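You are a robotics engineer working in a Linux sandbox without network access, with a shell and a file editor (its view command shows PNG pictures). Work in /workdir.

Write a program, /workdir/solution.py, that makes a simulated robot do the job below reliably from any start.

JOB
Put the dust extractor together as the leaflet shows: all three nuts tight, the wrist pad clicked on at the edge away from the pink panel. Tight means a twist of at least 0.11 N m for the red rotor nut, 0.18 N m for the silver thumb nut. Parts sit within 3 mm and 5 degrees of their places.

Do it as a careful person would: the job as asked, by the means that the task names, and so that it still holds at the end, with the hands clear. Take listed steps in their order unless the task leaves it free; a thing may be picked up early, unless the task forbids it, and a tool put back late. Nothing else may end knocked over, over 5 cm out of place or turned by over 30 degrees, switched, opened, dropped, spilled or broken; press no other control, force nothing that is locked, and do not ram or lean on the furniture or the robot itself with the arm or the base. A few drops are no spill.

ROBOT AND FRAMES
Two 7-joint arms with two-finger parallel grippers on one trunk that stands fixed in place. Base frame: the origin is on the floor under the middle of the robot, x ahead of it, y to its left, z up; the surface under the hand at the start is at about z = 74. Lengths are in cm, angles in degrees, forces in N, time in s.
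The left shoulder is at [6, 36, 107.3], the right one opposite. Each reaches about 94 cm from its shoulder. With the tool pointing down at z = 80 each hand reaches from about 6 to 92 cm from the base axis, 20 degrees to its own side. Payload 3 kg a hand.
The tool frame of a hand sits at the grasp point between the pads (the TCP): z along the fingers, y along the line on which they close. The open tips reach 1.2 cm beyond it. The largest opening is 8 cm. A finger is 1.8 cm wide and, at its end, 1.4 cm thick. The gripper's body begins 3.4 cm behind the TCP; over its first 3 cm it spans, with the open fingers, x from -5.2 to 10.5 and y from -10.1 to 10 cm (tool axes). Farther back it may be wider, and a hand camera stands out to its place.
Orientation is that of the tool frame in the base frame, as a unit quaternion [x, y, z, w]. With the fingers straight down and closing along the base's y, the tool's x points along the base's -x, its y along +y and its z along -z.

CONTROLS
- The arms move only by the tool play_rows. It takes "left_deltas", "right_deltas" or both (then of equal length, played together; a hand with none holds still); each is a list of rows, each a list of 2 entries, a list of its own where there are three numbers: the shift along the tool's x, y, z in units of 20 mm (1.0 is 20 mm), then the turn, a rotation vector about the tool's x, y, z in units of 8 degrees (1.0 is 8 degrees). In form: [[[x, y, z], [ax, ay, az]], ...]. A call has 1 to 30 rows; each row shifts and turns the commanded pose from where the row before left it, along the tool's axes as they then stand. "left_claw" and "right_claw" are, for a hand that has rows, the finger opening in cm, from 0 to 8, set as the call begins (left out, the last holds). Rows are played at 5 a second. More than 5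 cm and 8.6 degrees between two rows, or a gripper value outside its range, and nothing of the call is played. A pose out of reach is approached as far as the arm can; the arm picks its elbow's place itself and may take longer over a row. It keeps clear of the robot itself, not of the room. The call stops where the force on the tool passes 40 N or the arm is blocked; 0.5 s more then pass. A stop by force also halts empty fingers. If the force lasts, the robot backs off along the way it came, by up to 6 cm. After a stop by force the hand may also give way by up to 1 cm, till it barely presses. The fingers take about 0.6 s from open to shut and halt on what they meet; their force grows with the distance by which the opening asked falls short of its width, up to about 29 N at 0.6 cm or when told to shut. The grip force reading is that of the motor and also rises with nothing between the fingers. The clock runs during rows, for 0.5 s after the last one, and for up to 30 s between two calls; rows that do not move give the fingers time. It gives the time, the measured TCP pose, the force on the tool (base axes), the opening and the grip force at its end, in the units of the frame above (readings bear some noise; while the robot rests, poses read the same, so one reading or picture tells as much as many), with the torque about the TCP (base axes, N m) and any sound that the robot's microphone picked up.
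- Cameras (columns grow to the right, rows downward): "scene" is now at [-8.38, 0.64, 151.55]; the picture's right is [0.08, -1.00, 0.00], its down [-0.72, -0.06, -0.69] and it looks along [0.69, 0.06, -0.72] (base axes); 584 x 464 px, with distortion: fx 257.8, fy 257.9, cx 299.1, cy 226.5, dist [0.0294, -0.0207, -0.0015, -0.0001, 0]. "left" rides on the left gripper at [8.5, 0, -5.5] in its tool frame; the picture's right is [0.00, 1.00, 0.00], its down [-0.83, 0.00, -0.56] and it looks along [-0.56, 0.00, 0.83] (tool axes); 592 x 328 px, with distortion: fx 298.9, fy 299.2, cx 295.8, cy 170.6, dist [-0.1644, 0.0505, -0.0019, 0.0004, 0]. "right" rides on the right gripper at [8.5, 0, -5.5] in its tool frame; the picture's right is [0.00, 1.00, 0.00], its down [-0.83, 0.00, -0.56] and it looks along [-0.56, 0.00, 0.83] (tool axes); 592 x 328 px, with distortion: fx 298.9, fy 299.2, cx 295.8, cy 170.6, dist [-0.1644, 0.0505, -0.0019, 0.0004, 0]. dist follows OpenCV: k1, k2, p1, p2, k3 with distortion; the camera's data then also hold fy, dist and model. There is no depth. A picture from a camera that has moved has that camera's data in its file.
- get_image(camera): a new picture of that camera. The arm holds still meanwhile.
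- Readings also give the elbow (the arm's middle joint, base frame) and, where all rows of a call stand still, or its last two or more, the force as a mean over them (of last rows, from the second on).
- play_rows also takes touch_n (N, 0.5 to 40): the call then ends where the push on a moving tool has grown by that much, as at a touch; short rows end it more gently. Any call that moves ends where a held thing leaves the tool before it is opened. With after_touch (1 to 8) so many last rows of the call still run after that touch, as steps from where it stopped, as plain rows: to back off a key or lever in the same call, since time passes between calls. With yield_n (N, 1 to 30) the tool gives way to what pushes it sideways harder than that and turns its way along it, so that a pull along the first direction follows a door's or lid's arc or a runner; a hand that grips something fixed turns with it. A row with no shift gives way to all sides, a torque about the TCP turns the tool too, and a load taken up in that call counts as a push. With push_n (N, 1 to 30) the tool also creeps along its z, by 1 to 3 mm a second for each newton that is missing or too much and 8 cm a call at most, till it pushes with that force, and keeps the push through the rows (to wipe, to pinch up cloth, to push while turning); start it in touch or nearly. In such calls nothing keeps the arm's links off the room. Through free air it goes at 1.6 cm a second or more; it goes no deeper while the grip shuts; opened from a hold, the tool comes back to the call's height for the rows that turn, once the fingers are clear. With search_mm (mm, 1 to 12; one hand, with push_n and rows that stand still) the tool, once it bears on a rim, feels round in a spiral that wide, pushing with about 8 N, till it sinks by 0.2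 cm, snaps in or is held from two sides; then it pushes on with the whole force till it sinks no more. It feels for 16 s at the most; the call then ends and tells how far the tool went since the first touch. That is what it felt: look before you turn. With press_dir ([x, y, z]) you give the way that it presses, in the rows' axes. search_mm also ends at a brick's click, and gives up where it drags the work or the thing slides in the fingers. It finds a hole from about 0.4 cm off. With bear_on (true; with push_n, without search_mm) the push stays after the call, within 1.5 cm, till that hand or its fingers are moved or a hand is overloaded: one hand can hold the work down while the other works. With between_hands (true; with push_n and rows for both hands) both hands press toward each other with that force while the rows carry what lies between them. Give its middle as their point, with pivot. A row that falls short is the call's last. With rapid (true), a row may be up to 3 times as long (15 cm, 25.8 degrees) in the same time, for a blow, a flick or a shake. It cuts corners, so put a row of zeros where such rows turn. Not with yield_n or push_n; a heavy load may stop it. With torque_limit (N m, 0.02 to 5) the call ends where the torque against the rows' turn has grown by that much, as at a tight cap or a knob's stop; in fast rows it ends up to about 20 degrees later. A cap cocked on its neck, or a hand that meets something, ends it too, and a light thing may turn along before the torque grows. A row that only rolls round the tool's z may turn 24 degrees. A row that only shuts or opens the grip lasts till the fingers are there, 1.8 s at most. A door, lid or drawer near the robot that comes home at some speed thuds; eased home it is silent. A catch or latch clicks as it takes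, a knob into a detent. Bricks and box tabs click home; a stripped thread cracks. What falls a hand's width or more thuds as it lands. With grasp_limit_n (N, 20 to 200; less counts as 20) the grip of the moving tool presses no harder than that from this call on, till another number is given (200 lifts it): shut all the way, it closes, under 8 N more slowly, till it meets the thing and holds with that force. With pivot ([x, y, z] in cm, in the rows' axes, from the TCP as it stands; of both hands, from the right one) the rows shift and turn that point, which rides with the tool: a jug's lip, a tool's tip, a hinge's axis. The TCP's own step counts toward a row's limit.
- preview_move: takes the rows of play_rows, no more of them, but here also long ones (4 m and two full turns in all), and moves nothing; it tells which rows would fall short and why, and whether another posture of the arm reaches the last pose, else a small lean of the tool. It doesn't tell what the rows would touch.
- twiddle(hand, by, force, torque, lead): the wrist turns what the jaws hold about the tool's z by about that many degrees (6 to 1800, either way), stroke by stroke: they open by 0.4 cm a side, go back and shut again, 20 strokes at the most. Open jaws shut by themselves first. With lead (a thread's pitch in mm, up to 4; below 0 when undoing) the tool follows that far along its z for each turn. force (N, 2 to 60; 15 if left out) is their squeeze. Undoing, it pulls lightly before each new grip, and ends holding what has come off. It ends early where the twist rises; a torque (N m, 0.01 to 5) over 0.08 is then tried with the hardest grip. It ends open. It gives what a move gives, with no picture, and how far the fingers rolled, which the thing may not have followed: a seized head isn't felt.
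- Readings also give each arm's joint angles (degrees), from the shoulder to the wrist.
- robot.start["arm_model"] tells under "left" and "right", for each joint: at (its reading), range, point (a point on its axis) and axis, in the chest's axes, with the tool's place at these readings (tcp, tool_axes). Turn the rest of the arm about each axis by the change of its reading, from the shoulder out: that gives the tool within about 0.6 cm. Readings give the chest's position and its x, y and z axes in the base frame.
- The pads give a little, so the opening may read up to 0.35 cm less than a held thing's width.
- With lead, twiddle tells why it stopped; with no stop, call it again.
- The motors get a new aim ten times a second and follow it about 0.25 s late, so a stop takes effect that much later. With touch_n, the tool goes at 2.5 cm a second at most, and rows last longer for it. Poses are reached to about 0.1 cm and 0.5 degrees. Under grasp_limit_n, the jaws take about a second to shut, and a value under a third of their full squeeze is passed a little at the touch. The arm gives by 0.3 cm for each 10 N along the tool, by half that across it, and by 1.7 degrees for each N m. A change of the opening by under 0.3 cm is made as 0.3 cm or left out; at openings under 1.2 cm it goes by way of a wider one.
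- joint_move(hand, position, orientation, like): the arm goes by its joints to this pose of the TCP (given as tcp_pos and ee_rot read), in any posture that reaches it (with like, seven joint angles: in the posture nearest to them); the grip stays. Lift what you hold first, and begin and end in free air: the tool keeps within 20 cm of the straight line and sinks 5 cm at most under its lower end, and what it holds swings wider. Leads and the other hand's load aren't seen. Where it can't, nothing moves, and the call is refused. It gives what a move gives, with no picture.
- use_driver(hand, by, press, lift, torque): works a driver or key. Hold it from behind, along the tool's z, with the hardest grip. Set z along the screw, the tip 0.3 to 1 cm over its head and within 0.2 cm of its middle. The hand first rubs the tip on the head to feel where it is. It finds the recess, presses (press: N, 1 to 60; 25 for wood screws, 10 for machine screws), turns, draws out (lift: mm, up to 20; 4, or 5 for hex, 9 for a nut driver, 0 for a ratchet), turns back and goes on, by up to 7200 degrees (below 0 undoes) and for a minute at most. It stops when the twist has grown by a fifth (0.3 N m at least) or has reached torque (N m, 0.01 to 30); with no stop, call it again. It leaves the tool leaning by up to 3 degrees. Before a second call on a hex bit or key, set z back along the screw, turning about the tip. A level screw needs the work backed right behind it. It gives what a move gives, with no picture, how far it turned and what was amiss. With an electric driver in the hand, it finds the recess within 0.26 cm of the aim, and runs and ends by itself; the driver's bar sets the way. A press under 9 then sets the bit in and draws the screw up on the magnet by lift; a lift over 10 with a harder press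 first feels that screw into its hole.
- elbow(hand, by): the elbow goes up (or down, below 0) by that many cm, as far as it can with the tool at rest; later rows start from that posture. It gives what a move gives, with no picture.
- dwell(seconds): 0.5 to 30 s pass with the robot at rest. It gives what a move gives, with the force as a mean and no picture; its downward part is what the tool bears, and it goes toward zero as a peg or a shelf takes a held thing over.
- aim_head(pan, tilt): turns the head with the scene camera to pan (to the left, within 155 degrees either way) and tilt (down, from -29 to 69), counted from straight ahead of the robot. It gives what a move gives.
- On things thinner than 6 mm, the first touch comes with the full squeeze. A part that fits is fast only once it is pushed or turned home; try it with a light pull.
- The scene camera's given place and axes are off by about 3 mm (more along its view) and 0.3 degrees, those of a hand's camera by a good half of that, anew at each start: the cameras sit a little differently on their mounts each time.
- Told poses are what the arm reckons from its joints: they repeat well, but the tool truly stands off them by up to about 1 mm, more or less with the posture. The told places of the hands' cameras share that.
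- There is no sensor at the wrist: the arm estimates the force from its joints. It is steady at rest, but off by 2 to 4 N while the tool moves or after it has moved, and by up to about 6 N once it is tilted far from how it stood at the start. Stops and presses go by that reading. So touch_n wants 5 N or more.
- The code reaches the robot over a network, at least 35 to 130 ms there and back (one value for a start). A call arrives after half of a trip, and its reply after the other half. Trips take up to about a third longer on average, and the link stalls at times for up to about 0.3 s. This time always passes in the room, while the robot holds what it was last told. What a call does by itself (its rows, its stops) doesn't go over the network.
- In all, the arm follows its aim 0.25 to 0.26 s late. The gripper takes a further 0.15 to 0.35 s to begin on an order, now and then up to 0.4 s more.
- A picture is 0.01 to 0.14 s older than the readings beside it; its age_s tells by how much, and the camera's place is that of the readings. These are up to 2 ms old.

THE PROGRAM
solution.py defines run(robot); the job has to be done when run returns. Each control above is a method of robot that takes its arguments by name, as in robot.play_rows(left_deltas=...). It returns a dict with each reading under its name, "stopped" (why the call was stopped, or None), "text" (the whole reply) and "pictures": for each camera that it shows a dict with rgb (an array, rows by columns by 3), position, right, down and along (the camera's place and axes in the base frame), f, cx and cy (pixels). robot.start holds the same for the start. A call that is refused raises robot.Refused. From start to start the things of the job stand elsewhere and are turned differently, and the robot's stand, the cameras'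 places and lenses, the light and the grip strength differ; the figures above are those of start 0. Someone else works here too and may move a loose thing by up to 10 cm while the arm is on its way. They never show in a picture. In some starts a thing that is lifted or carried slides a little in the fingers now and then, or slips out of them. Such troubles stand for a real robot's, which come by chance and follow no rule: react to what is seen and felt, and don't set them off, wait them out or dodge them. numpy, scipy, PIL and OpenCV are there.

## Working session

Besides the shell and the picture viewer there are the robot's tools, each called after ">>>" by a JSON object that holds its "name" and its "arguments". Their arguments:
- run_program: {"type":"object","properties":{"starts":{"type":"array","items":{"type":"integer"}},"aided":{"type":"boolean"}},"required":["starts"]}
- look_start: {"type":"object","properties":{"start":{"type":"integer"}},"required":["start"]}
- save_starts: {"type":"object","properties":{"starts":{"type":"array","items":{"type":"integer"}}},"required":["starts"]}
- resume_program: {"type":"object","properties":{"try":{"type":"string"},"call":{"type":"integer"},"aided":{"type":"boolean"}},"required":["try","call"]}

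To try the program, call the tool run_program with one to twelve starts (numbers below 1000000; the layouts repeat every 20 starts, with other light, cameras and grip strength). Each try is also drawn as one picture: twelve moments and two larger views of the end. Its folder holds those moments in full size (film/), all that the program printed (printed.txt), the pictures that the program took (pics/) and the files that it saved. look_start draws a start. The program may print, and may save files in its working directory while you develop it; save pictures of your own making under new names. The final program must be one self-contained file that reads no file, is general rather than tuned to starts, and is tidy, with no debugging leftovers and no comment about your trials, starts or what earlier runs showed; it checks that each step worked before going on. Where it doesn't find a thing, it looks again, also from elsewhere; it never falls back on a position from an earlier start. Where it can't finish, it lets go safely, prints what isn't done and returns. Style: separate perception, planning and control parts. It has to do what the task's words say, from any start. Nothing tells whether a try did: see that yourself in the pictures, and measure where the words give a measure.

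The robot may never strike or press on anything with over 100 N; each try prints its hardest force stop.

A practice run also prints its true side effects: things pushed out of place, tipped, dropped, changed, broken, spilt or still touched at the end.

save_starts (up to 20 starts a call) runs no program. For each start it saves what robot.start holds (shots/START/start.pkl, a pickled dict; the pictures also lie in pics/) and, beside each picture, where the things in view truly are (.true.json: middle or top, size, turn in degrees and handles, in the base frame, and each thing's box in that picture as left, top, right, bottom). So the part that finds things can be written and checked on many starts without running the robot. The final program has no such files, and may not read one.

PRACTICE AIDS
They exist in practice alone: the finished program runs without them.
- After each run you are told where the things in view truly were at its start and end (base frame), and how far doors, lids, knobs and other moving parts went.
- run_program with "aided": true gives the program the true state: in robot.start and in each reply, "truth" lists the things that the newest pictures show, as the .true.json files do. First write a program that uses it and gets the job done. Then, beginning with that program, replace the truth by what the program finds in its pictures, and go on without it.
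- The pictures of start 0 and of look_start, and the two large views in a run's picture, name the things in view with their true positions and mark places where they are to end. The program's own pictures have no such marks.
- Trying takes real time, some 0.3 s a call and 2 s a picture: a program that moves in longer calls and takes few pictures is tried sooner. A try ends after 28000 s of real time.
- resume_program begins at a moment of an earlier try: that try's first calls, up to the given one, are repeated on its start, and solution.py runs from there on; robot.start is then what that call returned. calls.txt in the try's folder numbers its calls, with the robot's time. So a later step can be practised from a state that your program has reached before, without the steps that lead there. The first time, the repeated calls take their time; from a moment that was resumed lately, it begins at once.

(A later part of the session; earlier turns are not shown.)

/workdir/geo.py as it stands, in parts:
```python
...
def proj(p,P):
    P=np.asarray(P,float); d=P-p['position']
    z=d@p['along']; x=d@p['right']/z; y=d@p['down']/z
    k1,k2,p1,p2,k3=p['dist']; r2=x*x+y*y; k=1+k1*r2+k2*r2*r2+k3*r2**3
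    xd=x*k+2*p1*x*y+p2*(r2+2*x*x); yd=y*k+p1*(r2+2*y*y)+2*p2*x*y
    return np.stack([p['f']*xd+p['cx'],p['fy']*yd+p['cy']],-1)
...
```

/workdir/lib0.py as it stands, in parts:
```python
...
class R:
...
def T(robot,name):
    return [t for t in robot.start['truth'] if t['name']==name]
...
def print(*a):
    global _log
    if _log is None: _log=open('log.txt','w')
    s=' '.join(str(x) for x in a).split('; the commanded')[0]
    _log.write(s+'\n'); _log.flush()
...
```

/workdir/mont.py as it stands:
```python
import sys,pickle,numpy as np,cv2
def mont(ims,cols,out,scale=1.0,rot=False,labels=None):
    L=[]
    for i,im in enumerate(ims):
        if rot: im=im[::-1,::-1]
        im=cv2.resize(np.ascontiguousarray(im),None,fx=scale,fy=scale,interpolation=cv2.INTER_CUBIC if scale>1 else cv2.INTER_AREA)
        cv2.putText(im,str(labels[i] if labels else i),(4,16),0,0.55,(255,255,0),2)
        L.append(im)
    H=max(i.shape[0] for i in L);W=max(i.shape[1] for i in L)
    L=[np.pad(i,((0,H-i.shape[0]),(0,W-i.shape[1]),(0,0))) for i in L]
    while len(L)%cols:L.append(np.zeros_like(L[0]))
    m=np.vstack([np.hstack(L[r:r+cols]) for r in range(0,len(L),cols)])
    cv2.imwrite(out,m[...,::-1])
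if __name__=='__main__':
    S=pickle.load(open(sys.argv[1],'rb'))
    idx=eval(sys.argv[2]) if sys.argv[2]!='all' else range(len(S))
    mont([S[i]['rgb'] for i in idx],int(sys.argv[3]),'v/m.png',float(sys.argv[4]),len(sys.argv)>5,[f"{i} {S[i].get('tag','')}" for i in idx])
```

View /workdir/v/m.png

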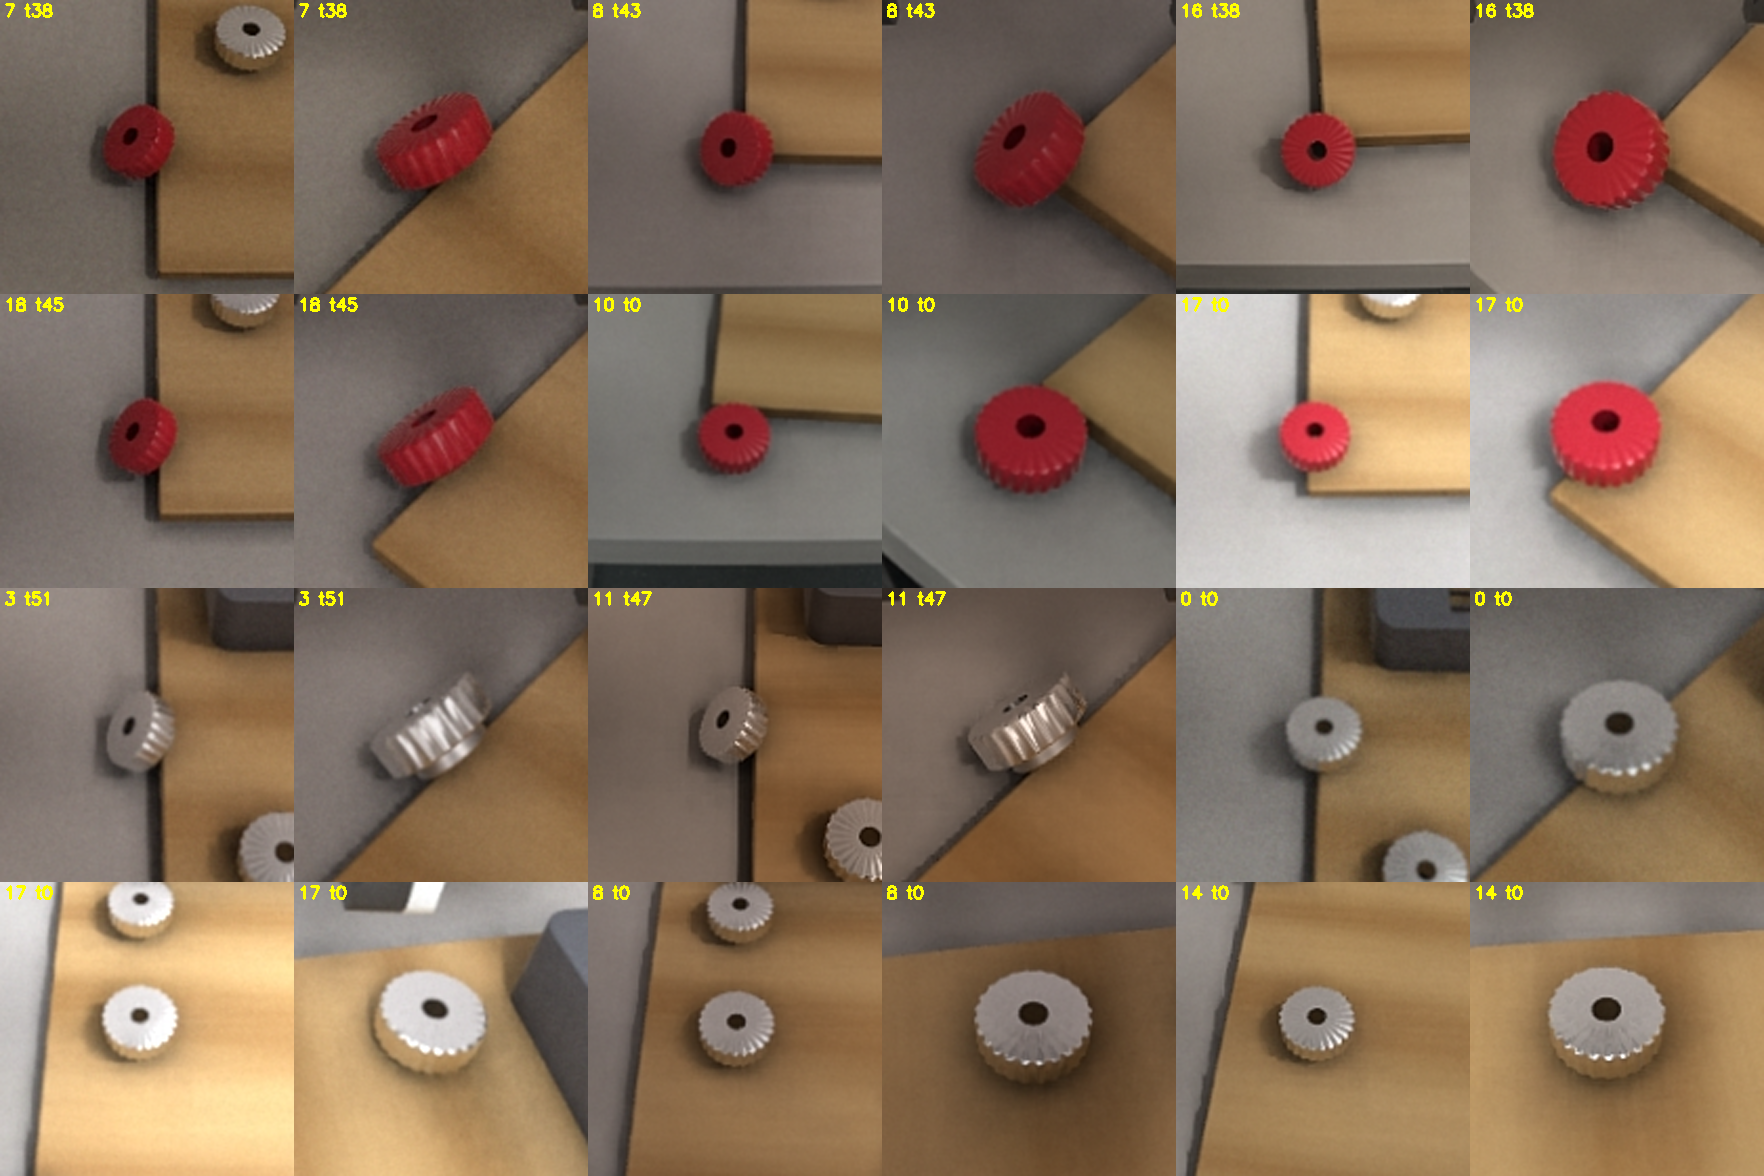

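```bash
mkdir -p /workdir/src; cd /workdir; cat > src/a_geometry.py <<'E'
"""Assembles the dust extractor with two arms and their hand cameras.

The file has five parts: geometry, the parts' models, perception, planning and
control. Lengths are in cm, angles in degrees, forces in N and twists in N m.
"""
import re
from dataclasses import dataclass, field

import cv2
import numpy as np
from scipy import fft, ndimage
from scipy.spatial.transform import Rotation


# ----------------------------------------------------------------------------
# Geometry
# ----------------------------------------------------------------------------

def rotation(vector):
    """Rotation matrix of a rotation vector in degrees."""
    return cv2.Rodrigues(np.radians(np.asarray(vector, float)))[0]


def rotation_vector(matrix):
    return Rotation.from_matrix(matrix).as_rotvec(degrees=True)


def nearest_angle(angle, reference=0.0, period=360.0):
    """The angle, give or take whole periods, that lies nearest the reference."""
    return reference + (angle - reference + period / 2) % period - period / 2


def unit(vectors):
    return vectors / np.maximum(np.linalg.norm(vectors, axis=-1, keepdims=True), 1e-9)


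class Pose:
    """A rigid placement: position p and rotation matrix R."""

    def __init__(self, p=(0, 0, 0), R=np.eye(3)):
        self.p = np.array(p, float)
        self.R = np.array(R, float)

    @staticmethod
    def level(p, yaw=0.0):
        return Pose(p, rotation([0, 0, yaw]))

    def __matmul__(self, other):
        return Pose(self.apply(other.p), self.R @ other.R)

    def apply(self, points):
        return np.asarray(points, float) @ self.R.T + self.p

    def inverse(self):
        return Pose(-self.R.T @ self.p, self.R.T)

    def shifted(self, by):
        return Pose(self.p + by, self.R)

    def raised(self, by):
        return self.shifted([0, 0, by])

    def gap(self, other):
        """Distance to another pose, seen from above."""
        return np.linalg.norm((self.p - other.p)[:2])

    @property
    def yaw(self):
        return np.degrees(np.arctan2(self.R[1, 0] - self.R[0, 1], self.R[0, 0] + self.R[1, 1]))

    @property
    def tilt(self):
        return np.degrees(np.arccos(np.clip(self.R[2, 2], -1, 1)))

E
cat > src/b_models.py <<'E'

# ----------------------------------------------------------------------------
# Models of the parts. A part's origin is the middle of its underside.
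# ----------------------------------------------------------------------------

@dataclass
class Edges:
    """Points on a body's edges, each with its direction and its two faces' normals."""
    point: np.ndarray
    along: np.ndarray
    face1: np.ndarray
    face2: np.ndarray
    smooth: np.ndarray

    def __add__(self, other):
        return Edges(*(np.concatenate(pair) for pair in zip(vars(self).values(), vars(other).values())))

    def where(self, keep):
        return Edges(*(values[keep] for values in vars(self).values()))

    def placed(self, pose):
        directions = (values @ pose.R.T for values in (self.along, self.face1, self.face2))
        return Edges(pose.apply(self.point), *directions, self.smooth)

    def at(self, x=0.0, y=0.0, z=0.0):
        return self.placed(Pose((x, y, z)))

    def paired(self, x, y=0.0):
        return self.at(x, y) + self.at(-x, y)

    def seen_from(self, eye):
        """A sharp edge shows if one of its faces does; a smooth one only as an outline."""
        towards = eye - self.point
        first, second = ((face * towards).sum(1) > 0 for face in (self.face1, self.face2))
        return self.where(np.where(self.smooth, first != second, first | second))


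def outline(hx, hy, corner, step):
    """Points and outward normals along a rectangle with round corners."""
    points, normals = [], []
    arc = max(4, round(corner * np.pi / 2 / step)) if corner > 0.1 else 0
    for side in range(4):
        turn = rotation([0, 0, 90 * side])
        out, half = ((hx, hy), (hy, hx))[side % 2]
        margin = half - (corner or 0.25)
        count = round(2 * margin / step)
        local = [([out, margin * ((2 * i + 1) / count - 1), 0], [1, 0, 0]) for i in range(count)]
        for angle in (np.arange(arc) + 0.5) * np.pi / 2 / max(arc, 1):
            normal = np.array([np.cos(angle), np.sin(angle), 0])
            local.append((corner * normal + [out - corner, half - corner, 0], normal))
        points += [turn @ p for p, _ in local]
        normals += [turn @ n for _, n in local]
    return np.array(points), np.array(normals)


TOP, FOOT, POCKET = (0, 90), (0, 0), (90, 90)
UP = np.array([0.0, 0.0, 1.0])


def ring(hx, hy, corner, z, slopes=TOP, smooth=False, step=0.5):
    """A level edge. The slopes are the elevations of its two faces' normals."""
    points, out = outline(hx, hy, corner, step)
    faces = [out * np.cos(a) + UP * np.sin(a) for a in np.radians(slopes)]
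    return Edges(points + UP * z, np.cross(UP, out), *faces, np.full(len(points), smooth))


def circle(radius, z, slopes=TOP, step=0.3):
    return ring(radius, radius, radius, z, slopes, step=step)


def cylinder(radius, heights):
    """The upright outline of a cylinder, whichever side it is seen from."""
    angles, z = (a.ravel() for a in np.meshgrid(np.arange(0, 360, 10), heights))
    out, before, after = (np.stack([np.cos(a), np.sin(a), 0 * a], 1)
                          for a in np.radians([angles, angles - 5, angles + 5]))
    return Edges(out * radius + np.outer(z, UP), np.tile(UP, (len(z), 1)), before, after, np.ones(len(z), bool))


def curve(points):
    """A free edge through these points."""
    points = np.asarray(points, float)
    up = np.tile(UP, (len(points) - 1, 1))
    return Edges((points[1:] + points[:-1]) / 2, unit(np.diff(points, axis=0)), up, up, np.zeros(len(up), bool))
E
cat > src/c_view.py <<'E'

# ----------------------------------------------------------------------------
# Perception
# ----------------------------------------------------------------------------

FINGER_TIP = [(x, y, z) for x in (-1.05, 1.05) for y in (-0.1, 1.6) for z in (-1.0, 1.3)]
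FINGER_ROOT = [(x, y, z) for x in (-1.3, 1.3) for y, z in ((-0.1, -0.6), (1.7, 0.0), (0.2, -4.0), (3.0, -4.0))]


class View:
    """One picture, with its camera's place and the pixels that the hand hides."""

    def __init__(self, picture, tool, opening, mount):
        self.image = cv2.GaussianBlur(picture["rgb"].astype(np.float32), (0, 0), 0.6)
        self.focal = np.array([picture["f"], picture["fy"]])
        self.centre = np.array([picture["cx"], picture["cy"]])
        self.distortion = picture["dist"]
        axes = np.stack([picture[name] for name in ("right", "down", "along")], 1)
        self.told = Pose(picture["position"], Rotation.from_matrix(axes).as_matrix())
        self.camera = self.told @ mount
        self.tool = tool
        self.free = np.zeros(self.image.shape[:2], np.uint8)
        self.free[3:-3, 3:-3] = 1
        for side in (-1, 1):
            for piece in (FINGER_TIP, FINGER_ROOT):
                self.hide(tool.apply((np.array(piece) + [0, opening / 2, 0]) * [1, side, 1]))

    def project(self, points):
        local = (points - self.camera.p) @ self.camera.R
        depth = np.maximum(local[..., 2], 0.1)
        x, y = local[..., 0] / depth, local[..., 1] / depth
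        k1, k2, p1, p2, k3 = self.distortion
        r2 = np.minimum(x * x + y * y, 3.0)
        gain = 1 + r2 * (k1 + r2 * (k2 + r2 * k3))
        bent = [x * gain + 2 * p1 * x * y + p2 * (r2 + 2 * x * x), y * gain + p1 * (r2 + 2 * y * y) + 2 * p2 * x * y]
        return np.stack(bent, -1) * self.focal + self.centre

    def hide(self, points):
        """Marks what lies behind the hull of these points as not seen."""
        pixels = np.clip(self.project(points), -5000, 5000).astype(np.int32)
        cv2.fillConvexPoly(self.free, cv2.convexHull(pixels), 0)

    def sample(self, image, pixels):
        pixels = np.clip(pixels, -1000, 2000).astype(np.float32)
        return cv2.remap(image, pixels, None, cv2.INTER_LINEAR, borderMode=cv2.BORDER_REPLICATE)

    def sees(self, pixels):
        height, width = self.free.shape
        column, row = (np.clip(pixels[..., i], 0, size - 1).astype(int) for i, size in enumerate((width, height)))
        return self.free[row, column] > 0

    def trace(self, edges):
        """The edge points that should show, with their pixels and unit normals in the picture."""
        edges = edges.seen_from(self.camera.p)
        pixels = self.project(edges.point)
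        run = self.project(edges.point + 0.01 * edges.along) - pixels
        keep = self.sees(pixels)
        return edges.point[keep], pixels[keep], unit(run[keep])[:, ::-1] * [1, -1]

    def nearest_edges(self, pixels, normals, reach):
        """For each pixel: how far along its normal the picture has an edge, and how clear that is (0 to 1)."""
        steps = np.arange(-reach - 1.0, reach + 1.01, 0.5)
        line = pixels[:, None] + steps[:, None] * normals[:, None]
        beside = (normals[:, ::-1] * [1, -1])[:, None]
        colours = sum(self.sample(self.image, line + k * beside) for k in (-1.5, 0, 1.5)) / 3
        slope = np.linalg.norm(colours[:, 2:] - colours[:, :-2], axis=2)
        before, middle, after = slope[:, :-2], slope[:, 1:-1], slope[:, 2:]
        peak = (middle >= before) & (middle > after)
        merit = peak * np.sqrt(middle) * np.exp(-0.5 * (steps[2:-2] / (0.7 * reach)) ** 2)
        pick = np.arange(len(pixels)), merit.argmax(1)
        before, middle, after = before[pick], middle[pick], after[pick]
        offset = steps[2:-2][pick[1]] + 0.25 * (after - before) / np.maximum(2 * middle - before - after, 1e-6)
        found = peak[pick]
        return np.where(found, offset, 0.0), found * middle ** 2 / (middle ** 2 + 6.0 ** 2)


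def edge_equations(view, edges, origin, reach):
    """Pixel offsets to the picture's edges, their clearness and their slopes for the body's and the camera's motion."""
    points, pixels, normals = view.trace(edges)
    if len(points) == 0:
        return np.zeros(0), np.zeros(0), np.zeros((0, 12))
    offset, clear = view.nearest_edges(pixels, normals, reach)
    push = np.stack([((view.project(points + 0.01 * axis) - pixels) * normals).sum(1) * 100 for axis in np.eye(3)], 1)
    body = [push, np.radians(np.cross(points - origin, push))]
    camera = [-push @ view.camera.R, -np.radians(np.cross(points - view.camera.p, push)) @ view.camera.R]
    return offset, clear, np.hstack(body + camera)


def fit(edges, start, views, slack, reaches=(5, 3, 2, 2), axes=np.eye(3), mount_slack=None):
    """Moves a model from a starting pose onto the pictures' edges.

    slack says how far it is expected to be off: three shifts and three turns, along the given axes.
    With mount_slack the camera's seat on the hand is fitted as well and the views are corrected.
    """
    slack = np.r_[slack, mount_slack or np.full(6, 1e-5)]
    change, pose = np.zeros(12), start
    cameras = [view.camera for view in views]
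    for reach in reaches:
        placed = edges.placed(pose)
        offset, clear, slopes = map(np.concatenate, zip(*(edge_equations(v, placed, pose.p, reach) for v in views)))
        slopes[:, :3], slopes[:, 3:6] = slopes[:, :3] @ axes, slopes[:, 3:6] @ axes
        step = np.zeros(12)
        for tolerance in np.array([1.0, 0.5, 0.3, 0.25]) * reach:
            weight = clear / (1 + ((offset - slopes @ step) / tolerance) ** 2)
            normal = slopes.T @ (slopes * weight[:, None]) + np.diag(slack ** -2)
            step = np.linalg.solve(normal, slopes.T @ (weight * offset) - change / slack ** 2)
        change += step
        pose = Pose(start.p + axes @ change[:3], rotation(axes @ change[3:6]) @ start.R)
        for view, camera in zip(views, cameras):
            view.camera = camera @ Pose(change[6:9], rotation(change[9:]))
    return pose


def support(edges, pose, views):
    """The share of the model's visible edges that the pictures confirm, and the number of points looked at."""
    placed = edges.placed(pose)
    offset, clear, _ = map(np.concatenate, zip(*(edge_equations(v, placed, pose.p, 3) for v in views)))
    return float((clear * np.exp(-0.5 * (offset / 1.0) ** 2)).sum() / max(len(offset), 1)), len(offset)
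E
cat > dev.py <<'E'
import pickle,glob,numpy as np,cv2,sys
from mont import mont
for f in sorted(glob.glob('/workdir/src/[a-e]_*.py')): exec(compile(open(f).read(),f,'exec'))
def shots(s): return pickle.load(open(f'/workdir/data/{s}/shots.pkl','rb'))
def toolof(p):
    h=p['cam']; st=p['state']
    return Pose(st[h+'_tcp_pos'],Rotation.from_quat(st[h+'_ee_rot']).as_matrix())
def mkview(p,mount=None):
    v=View(p,toolof(p),p['state'][p['cam']+'_gripper_width'],mount or Pose()); v.raw=p; return v
def tpose(t): return Pose.level([*t['centre'][:2],t['foot_top_z'][0]],t['yaw'])
def things(s): return pickle.load(open(f'/workdir/data/{s}/things.pkl','rb'))
def named(L,n): return [t for t in L if t['name']==n]
def overlay(v,items,scale=2,crop=None,mask=True):
    im=v.raw['rgb'].copy()
    if mask: im[v.free==0]=(im[v.free==0]*0.7+np.array([0,0,70])).astype(np.uint8)
    im=cv2.resize(im,None,fx=scale,fy=scale,interpolation=cv2.INTER_CUBIC)
    allp=[]
    for e,pose in items:
        P,uv,n=v.trace(e.placed(pose))
        if len(P)==0: continue
        off,cl=v.nearest_edges(uv,n,3); allp.append(uv)
        for a,b,o,c in zip(uv,n,off,cl):
            t=np.array([b[1],-b[0]])*0.8
            col=(0,255,0) if abs(o)<1 and c>0.5 else (255,255,0) if c>0.5 else (255,0,255)
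            f=lambda q:tuple(np.round(((q+0.5)*scale-0.5)*16).astype(int).tolist())
            cv2.line(im,f(a-t),f(a+t),col,1,cv2.LINE_AA,4)
    if crop and allp:
        c=((np.concatenate(allp).min(0)+np.concatenate(allp).max(0))/2*scale).astype(int); k=int(crop*scale)
        im=np.pad(im,((k,k),(k,k),(0,0)))[c[1]:c[1]+2*k,c[0]:c[0]+2*k]
    return np.ascontiguousarray(im[::-1,::-1])
def ps(p): return '(%.2f %.2f %.2f y%.2f t%.2f)'%(*p.p,p.yaw,p.tilt)
E
cat > t1.py <<'E'
from dev import *
H=ring(9,7,0.8,4.6)+circle(6,4.6,POCKET,0.5)+cylinder(0.3,np.arange(5.2,9.0,0.4)).paired(7.6)+ring(9,7,0.8,0.0,FOOT)+cylinder(0.25,np.arange(2,4.2,0.4))
ims=[]
for s in (3,17):
    S=shots(s); t=named(things(s),'extractor housing')[0]
    for h,idx in (('left',range(5,9)),('right',range(9,13))):
        V=[mkview(S[i]) for i in idx]
        p=fit(H,tpose(t),V,[1,1,0.01,0.01,0.01,3],(8,5,3,2,2),mount_slack=[0.2]*3+[0.2]*3)
        m=V[0].told.inverse()@V[0].camera
        print(s,h,ps(tpose(t)),ps(p),np.round(m.p,3),np.round(rotation_vector(m.R),3),[np.round(support(H,p,[v]),2).tolist() for v in V])
        if h=='left': ims+=[overlay(v,[(H,p)],1.5) for v in V[:3]]
mont(ims,2,'v/m.png')
E
python3 t1.py
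```

```text
3 left (62.90 -1.50 74.00 y5.00 t0.00) (62.88 -1.53 74.00 y5.19 t0.00) [-0.006  0.073  0.104] [ 0.145 -0.052 -0.048] [[0.83, 202.0], [0.85, 248.0], [0.86, 214.0], [0.84, 236.0]]
3 right (62.90 -1.50 74.00 y5.00 t0.00) (62.81 -1.61 74.00 y5.02 t0.00) [0.047 0.092 0.184] [0.146 0.067 0.004] [[0.82, 203.0], [0.8, 254.0], [0.83, 220.0], [0.82, 255.0]]
17 left (61.60 -6.20 74.00 y30.00 t0.00) (61.67 -6.18 74.00 y30.24 t0.00) [-0.109  0.001 -0.3  ] [-0.038 -0.048 -0.002] [[0.77, 233.0], [0.81, 258.0], [0.78, 213.0], [0.63, 233.0]]
17 right (61.60 -6.20 74.00 y30.00 t0.00) (61.64 -6.18 74.00 y30.11 t0.00) [ 0.045  0.201 -0.159] [-0.051 -0.142 -0.088] [[0.81, 231.0], [0.86, 254.0], [0.85, 235.0], [0.83, 244.0]]
```

View /workdir/v/m.png

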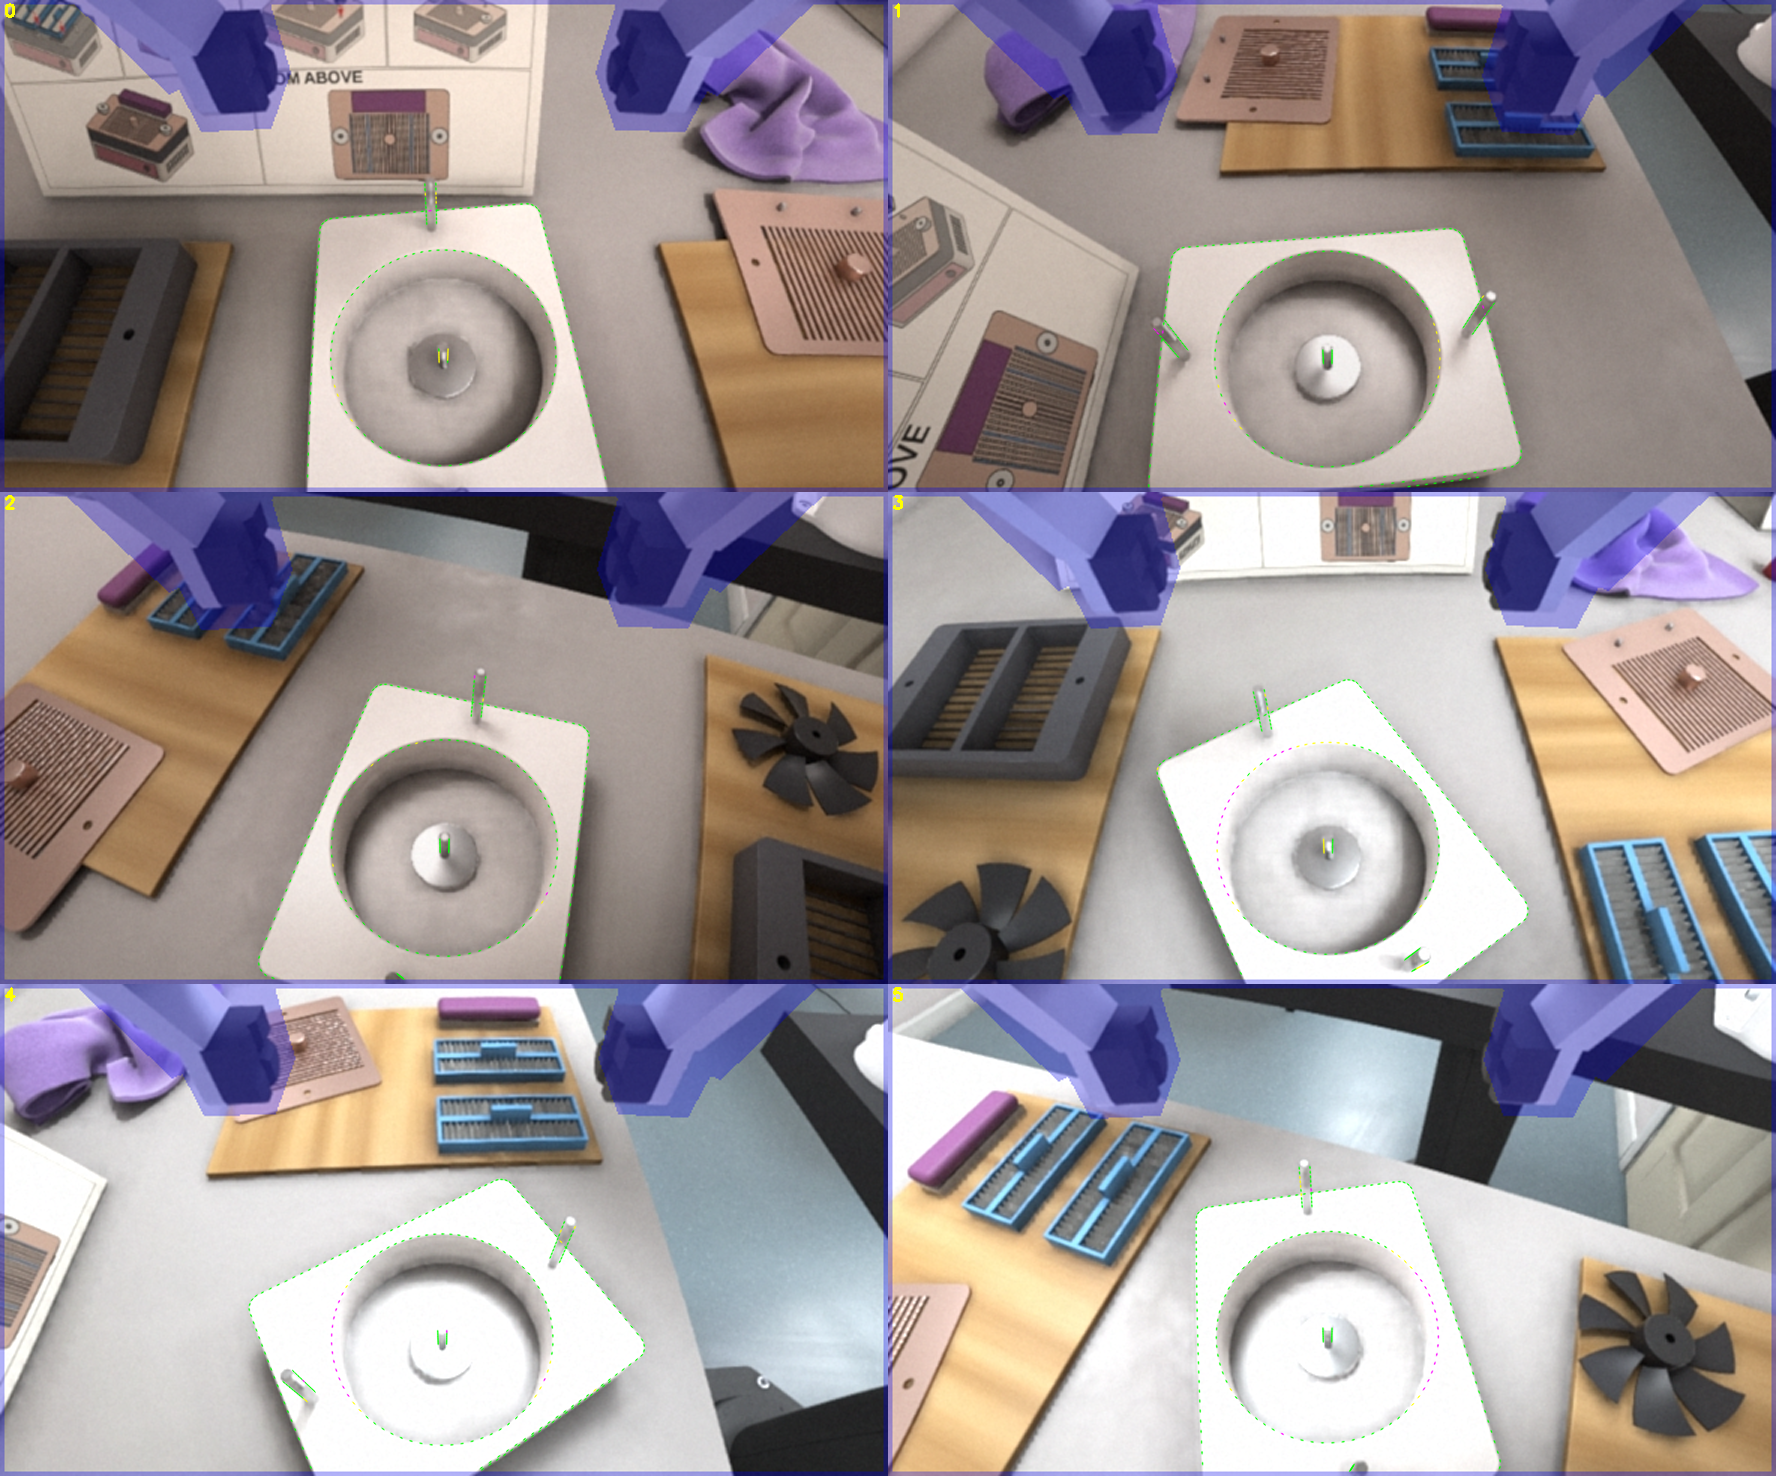

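```bash
cd /workdir; cat > t2.py <<'E'
from dev import *
H=ring(9,7,0.8,4.6)+circle(6,4.6,POCKET,0.5)+cylinder(0.3,np.arange(5.2,9.0,0.4)).paired(7.6)+ring(9,7,0.8,0.0,FOOT)+cylinder(0.25,np.arange(2,4.2,0.4))
M={}
for s in range(20):
    S=shots(s); t=named(things(s),'extractor housing')[0]
    for h,idx in (('left',range(5,9)),('right',range(9,13))):
        V=[mkview(S[i]) for i in idx]
        p=fit(H,tpose(t),V,[1,1,0.01,0.01,0.01,3],(8,5,3,2,2),mount_slack=[0.2]*3+[0.2]*3)
        m=V[0].told.inverse()@V[0].camera; M[s,h]=(m.p,m.R)
        single=[fit(H,p,[v],[1,1,0.01,0.01,0.01,3]) for v in V]
        print(s,h[0],np.round((p.p-tpose(t).p)[:2],2),round(nearest_angle(p.yaw-t['yaw']),2),np.round(m.p,2),np.round(rotation_vector(m.R),2),'sup',np.round(support(H,p,V)[0],2),'scatter',np.round(np.std([q.p[:2] for q in single],0),3),np.round(np.std([nearest_angle(q.yaw-p.yaw) for q in single]),2))
pickle.dump(M,open('mounts.pkl','wb'))
print(np.mean([m[0] for m in M.values()],0),np.std([m[0] for m in M.values()],0),np.mean([rotation_vector(m[1]) for m in M.values()],0),np.std([rotation_vector(m[1]) for m in M.values()],0))
E
python3 t2.py
```

```text
0 l [ 0.02 -0.18] 0.12 [ 0.06  0.17 -0.17] [ 0.04 -0.08 -0.08] sup 0.81 scatter [0.012 0.017] 0.09
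0 r [ 0.06 -0.11] 0.21 [ 0.13  0.22 -0.16] [ 0.09 -0.03 -0.03] sup 0.85 scatter [0.018 0.011] 0.04
1 l [-0.09  0.05] 0.34 [ 0.17  0.09 -0.5 ] [ 0.14  0.01 -0.02] sup 0.85 scatter [0.009 0.01 ] 0.05
1 r [-0.12  0.08] 0.25 [0.13 0.18 0.17] [0.01 0.14 0.07] sup 0.83 scatter [0.01  0.006] 0.06
2 l [-0.11  0.05] -0.09 [0.21 0.05 0.13] [0.07 0.09 0.03] sup 0.77 scatter [0.037 0.029] 0.11
2 r [-0.12  0.04] 0.07 [ 0.29  0.14 -0.43] [-0.01  0.09 -0.  ] sup 0.8 scatter [0.024 0.023] 0.2
3 l [-0.02 -0.03] 0.19 [-0.01  0.07  0.1 ] [ 0.14 -0.05 -0.05] sup 0.85 scatter [0.011 0.01 ] 0.06
3 r [-0.09 -0.11] 0.02 [0.05 0.09 0.18] [0.15 0.07 0.  ] sup 0.81 scatter [0.019 0.007] 0.07
4 l [-0.02 -0.03] -0.29 [ 0.01  0.09 -0.04] [-0.    0.06  0.03] sup 0.86 scatter [0.006 0.007] 0.05
4 r [-0.04 -0.06] -0.38 [ 0.11 -0.04 -0.12] [0.1  0.08 0.02] sup 0.84 scatter [0.009 0.01 ] 0.05
5 l [-0.03  0.04] 0.59 [ 0.21  0.06 -0.03] [-0.06 -0.06 -0.07] sup 0.8 scatter [0.009 0.027] 0.05
5 r [-0.06  0.02] 0.23 [-0.09  0.17  0.03] [0.09 0.   0.02] sup 0.85 scatter [0.014 0.022] 0.04
6 l [ 0.03 -0.01] 0.53 [-0.12  0.24 -0.13] [-0.06 -0.05 -0.  ] sup 0.82 scatter [0.009 0.024] 0.06
6 r [ 0.   -0.01] 0.47 [ 0.04 -0.05 -0.11] [ 0.03 -0.02 -0.01] sup 0.82 scatter [0.016 0.029] 0.11
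7 l [0.09 0.05] -0.04 [-0.07  0.16 -0.08] [ 0.14 -0.13 -0.07] sup 0.83 scatter [0.019 0.011] 0.12
7 r [ 0.07 -0.02] 0.17 [ 0.05  0.06 -0.38] [0.07 0.11 0.06] sup 0.83 scatter [0.009 0.015] 0.15
8 l [-0.06 -0.01] -0.33 [ 0.13  0.16 -0.09] [-0.09  0.12  0.06] sup 0.85 scatter [0.007 0.005] 0.02
8 r [-0.11  0.01] -0.32 [-0.1   0.07  0.09] [-0.06  0.02  0.04] sup 0.83 scatter [0.002 0.014] 0.04
9 l [ 0.04 -0.01] 0.23 [-0.03  0.19  0.11] [-0.05  0.11  0.06] sup 0.82 scatter [0.024 0.024] 0.1
9 r [-0.02  0.01] 0.16 [ 0.09  0.28 -0.04] [-0.05  0.11  0.05] sup 0.82 scatter [0.013 0.008] 0.09
10 l [ 0.04 -0.09] -0.15 [ 0.1   0.13 -0.03] [-0.05 -0.03 -0.06] sup 0.84 scatter [0.016 0.014] 0.08
10 r [ 0.03 -0.02] -0.28 [-0.11  0.2  -0.3 ] [ 0.08 -0.01  0.01] sup 0.83 scatter [0.01  0.012] 0.09
11 l [-0.04  0.1 ] 0.23 [ 0.23 -0.14 -0.44] [ 0.1  -0.   -0.05] sup 0.82 scatter [0.013 0.011] 0.03
11 r [-0.04 -0.03] -0.13 [-0.02  0.08 -0.38] [0.09 0.08 0.06] sup 0.82 scatter [0.011 0.014] 0.04
12 l [-0.08 -0.1 ] -0.1 [ 0.01  0.12 -0.33] [-0.02  0.1   0.08] sup 0.84 scatter [0.012 0.01 ] 0.1
12 r [0.06 0.01] -0.2 [-0.11  0.05  0.22] [ 0.02 -0.01  0.01] sup 0.79 scatter [0.038 0.013] 0.06
13 l [0.05 0.11] 0.15 [-0.09  0.13  0.1 ] [-0.07  0.04  0.05] sup 0.82 scatter [0.02  0.021] 0.03
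13 r [0.01 0.1 ] 0.31 [ 0.16  0.14 -0.29] [ 0.01  0.   -0.04] sup 0.84 scatter [0.01  0.017] 0.03
14 l [-0.03  0.03] -0.31 [-0.09  0.11 -0.29] [ 0.15 -0.07 -0.02] sup 0.86 scatter [0.011 0.009] 0.09
14 r [-0.06  0.07] -0.03 [0.15 0.04 0.01] [ 0.07 -0.1  -0.11] sup 0.84 scatter [0.021 0.021] 0.08
15 l [-0.03  0.03] -0.02 [-0.13  0.19  0.01] [0.14 0.05 0.09] sup 0.83 scatter [0.02  0.011] 0.03
15 r [ 0.01 -0.09] 0.05 [ 0.03  0.01 -0.04] [ 0.24 -0.09 -0.05] sup 0.82 scatter [0.015 0.027] 0.05
16 l [-0.1   0.03] -0.31 [ 0.    0.18 -0.23] [-0.01 -0.01 -0.01] sup 0.84 scatter [0.019 0.023] 0.06
16 r [-0.11 -0.11] -0.34 [-0.16 -0.02  0.09] [ 0.02 -0.01  0.01] sup 0.8 scatter [0.015 0.019] 0.11
17 l [0.07 0.02] 0.24 [-0.11  0.   -0.3 ] [-0.04 -0.05 -0.  ] sup 0.75 scatter [0.007 0.007] 0.07
17 r [0.04 0.02] 0.11 [ 0.04  0.2  -0.16] [-0.05 -0.14 -0.09] sup 0.84 scatter [0.01  0.015] 0.05
18 l [ 0.06 -0.08] 0.04 [-0.08  0.05  0.1 ] [ 0.08 -0.08 -0.03] sup 0.84 scatter [0.016 0.011] 0.05
18 r [ 0.1  -0.09] -0.01 [0.09 0.05 0.09] [0.09 0.1  0.05] sup 0.83 scatter [0.017 0.009] 0.04
19 l [0.03 0.06] -0.37 [-0.09  0.13  0.15] [0.01 0.07 0.05] sup 0.83 scatter [0.034 0.022] 0.07
19 r [-0.01  0.1 ] -0.31 [-0.12  0.26  0.12] [-0.05  0.06  0.08] sup 0.84 scatter [0.019 0.012] 0.04
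[ 0.02450613  0.10761614 -0.08381611] [0.11744705 0.08855487 0.19378899] [0.0369131  0.01181265 0.0032875 ] [0.07859292 0.07454699 0.05158913]
```

```bash
cd /workdir; cat > shp.py <<'E'
from dev import *
def mounts():
    return {k:Pose(*v) for k,v in pickle.load(open('/workdir/mounts.pkl','rb')).items()}
def shape_fit(build,x0,inst,slack,mount_slack=None,iters=(4,3,2,2),sx=0.3):
    """inst: list of [pose0,views]; returns params"""
    names=list(x0); x=np.array([x0[n] for n in names],float); k=len(x)
    poses=[i[0] for i in inst]; told=[[v.camera for v in i[1]] for i in inst]
    for reach in iters:
        B=lambda x:build(**dict(zip(names,x)))
        e=B(x); de=[B(x+1e-4*np.eye(k)[j]) for j in range(k)]
        A=np.eye(k)/sx**2*1e-2; b=np.zeros(k)
        for n,(p0,V) in enumerate(inst):
            for v,c in zip(V,told[n]): v.camera=c
            p=poses[n]=fit(e,p0,V,slack,(6,4,3,2,2),mount_slack=mount_slack)
            sl=np.r_[slack,mount_slack or np.full(6,1e-5)]
            m=told[n][0].inverse()@V[0].camera
            ch=np.r_[p.p-p0.p,rotation_vector(p.R@p0.R.T),m.p,rotation_vector(m.R)]
            pl=e.placed(p); J=[];r=[];w=[]
            for v in V:
                t=v.camera.p-pl.point; f1=(pl.face1*t).sum(1)>0; f2=(pl.face2*t).sum(1)>0
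                vis=np.where(pl.smooth,f1!=f2,f1|f2); vis&=v.sees(v.project(pl.point))
                off,cl,sp=edge_equations(v,pl,p.p,reach)
                if len(off)==0: continue
                push=sp[:,:3]
                Js=np.stack([((p.apply(d.point)-pl.point)[vis]*push).sum(1)*1e4 if len(d.point)==len(e.point) else 0*off for d in de],1)
                J.append(np.hstack([Js,sp]));r.append(off);w.append(cl/(1+(off/(0.35*reach))**2))
            if not J: continue
            J=np.vstack(J);r=np.concatenate(r);w=np.concatenate(w)
            N=J.T@(J*w[:,None]);g=J.T@(w*r); N[k:,k:]+=np.diag(sl**-2); g[k:]-=ch/sl**2
            S=np.linalg.solve(N[k:,k:],N[k:,:k])
            A+=N[:k,:k]-N[:k,k:]@S; b+=g[:k]-S.T@g[k:]
        x=x+np.linalg.solve(A+np.eye(k)*5,b)
    sd=np.sqrt(np.diag(np.linalg.inv(A)))
    sup=[support(B(x),p,i[1])[0] for p,i in zip(poses,inst)]
    print(' '.join(f'{n}={a:.3f}({s:.3f})' for n,a,s in zip(names,x,sd)),'support %.2f min %.2f'%(np.mean(sup),np.min(sup)))
    return dict(zip(names,x)),poses
def instances(name,starts=range(20),flat=True):
    M=mounts(); out=[]
    for s in starts:
        S=shots(s); idx=[i for i,p in enumerate(S) if p['tag']==name+' A']
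        for i in idx:
            h=S[i]['cam']; tcp=toolof(S[i+1]).p
            t=min(named(S[i+1]['truth'],name),key=lambda t:np.linalg.norm(np.array(t['centre'][:2])-tcp[:2]))
            if np.linalg.norm(np.array(t['centre'][:2])-tcp[:2])>1: continue
            if flat and t['tilt']>1: continue
            if not any(np.allclose(u['centre'],t['centre']) for u in named(S[i]['truth'],name)): continue
            out.append([tpose(t),[mkview(S[j],M[s,h]) for j in (i,i+1)],s,t])
    return out
E
cat > t3.py <<'E'
from shp import *
def H(hx,hy,c,z,r,zw,fx,fy,rs,xs):
    return ring(hx,hy,c,z)+circle(r,zw,POCKET,0.5)+cylinder(rs,np.arange(5.2,9.0,0.4)).paired(xs)+ring(fx,fy,0.8,0.0,FOOT)
inst=[]
for s in range(20):
    S=shots(s); t=named(things(s),'extractor housing')[0]
    for h,idx in (('left',[5,6,7,8]),('right',[9,10,11,12])):
        inst.append([tpose(t),[mkview(S[i]) for i in idx]])
shape_fit(H,dict(hx=9,hy=7,c=0.8,z=4.6,r=6,zw=4.6,fx=9,fy=7,rs=0.3,xs=7.6),inst,[1,1,0.01,0.01,0.01,3],[0.17]*3+[0.17]*3,iters=(3,2,2))
E
time python3 t3.py
```

```text
hx=9.046(0.011) hy=7.038(0.008) c=0.867(0.009) z=4.335(0.018) r=6.084(0.007) zw=4.348(0.018) fx=9.027(0.013) fy=7.028(0.010) rs=0.295(0.001) xs=7.641(0.009) support 0.88 min 0.70
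real	0m5.963s
user	0m3.935s
sys	0m0.558s
```

```bash
cd /workdir; python3 - <<'E'
import pickle,numpy as np,cv2
from mont import mont
S=pickle.load(open('data/6/shots.pkl','rb'))
S2=pickle.load(open('data/15/shots.pkl','rb'))
ims=[S[14]['rgb'],S2[14]['rgb'],S[22]['rgb'],S[24]['rgb'],S[28]['rgb'],S[30]['rgb']]
mont(ims,2,'v/m.png',1.5,True)
E
```

```text
(no output)
```

View /workdir/v/m.png

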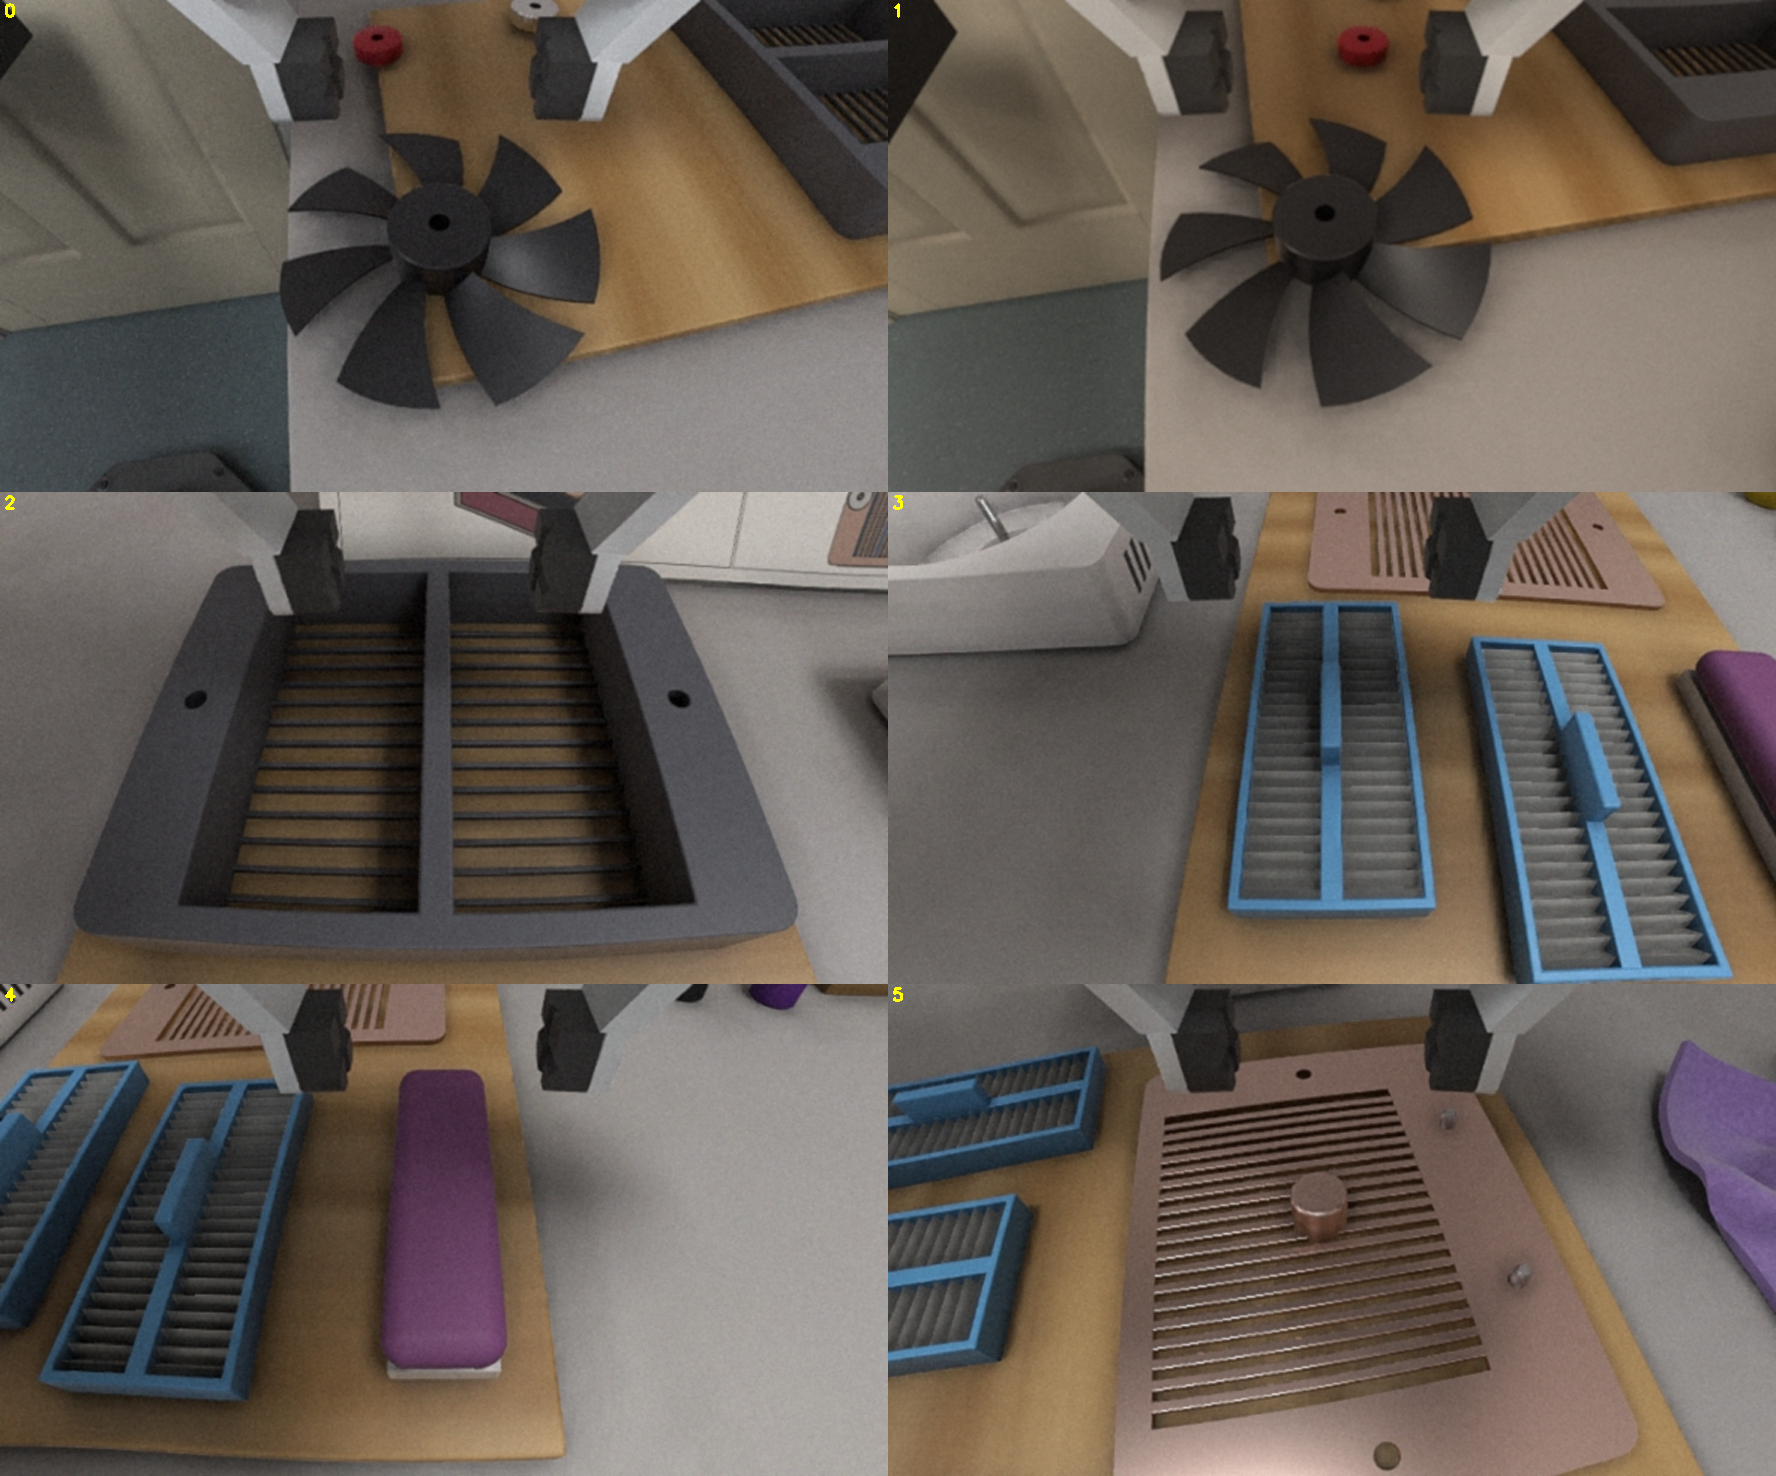

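```bash
cd /workdir; cat > t3.py <<'E'
from shp import *
def H(hx,hy,c,z,r,zw,zf):
    return ring(hx,hy,c,z)+circle(r,zw,POCKET,0.5)+cylinder(0.3,np.arange(5.2,9.0,0.4)).paired(7.6)+ring(hx,hy,c,zf,FOOT)
inst=[]
for s in range(20):
    S=shots(s); t=named(things(s),'extractor housing')[0]
    for h,idx in (('left',[0,2,5,6,7,8]),('right',[1,3,9,10,11,12])):
        inst.append([tpose(t),[mkview(S[i]) for i in idx]])
x,_=shape_fit(H,dict(hx=9,hy=7,c=0.8,z=4.5,r=6,zw=4.5,zf=0),inst,[1,1,0.01,0.01,0.01,3],[0.17]*3+[0.17]*3,iters=(3,2,2))
E
time python3 t3.py; python3 - <<'E'
import sys; sys.path.insert(0,'/workdir')
from dev import *
S=pickle.load(open('/workdir/runs/003_start4/shots.pkl','rb'))
mont([S[i]['rgb'] for i in (15,16,17,13)],2,'/workdir/v/m.png',1.3,True)
E
```

```text
hx=9.003(0.002) hy=7.004(0.001) c=0.876(0.007) z=4.504(0.014) r=6.053(0.001) zw=4.515(0.014) zf=0.239(0.016) support 0.87 min 0.75
real	0m6.479s
user	0m5.211s
sys	0m0.676s
```

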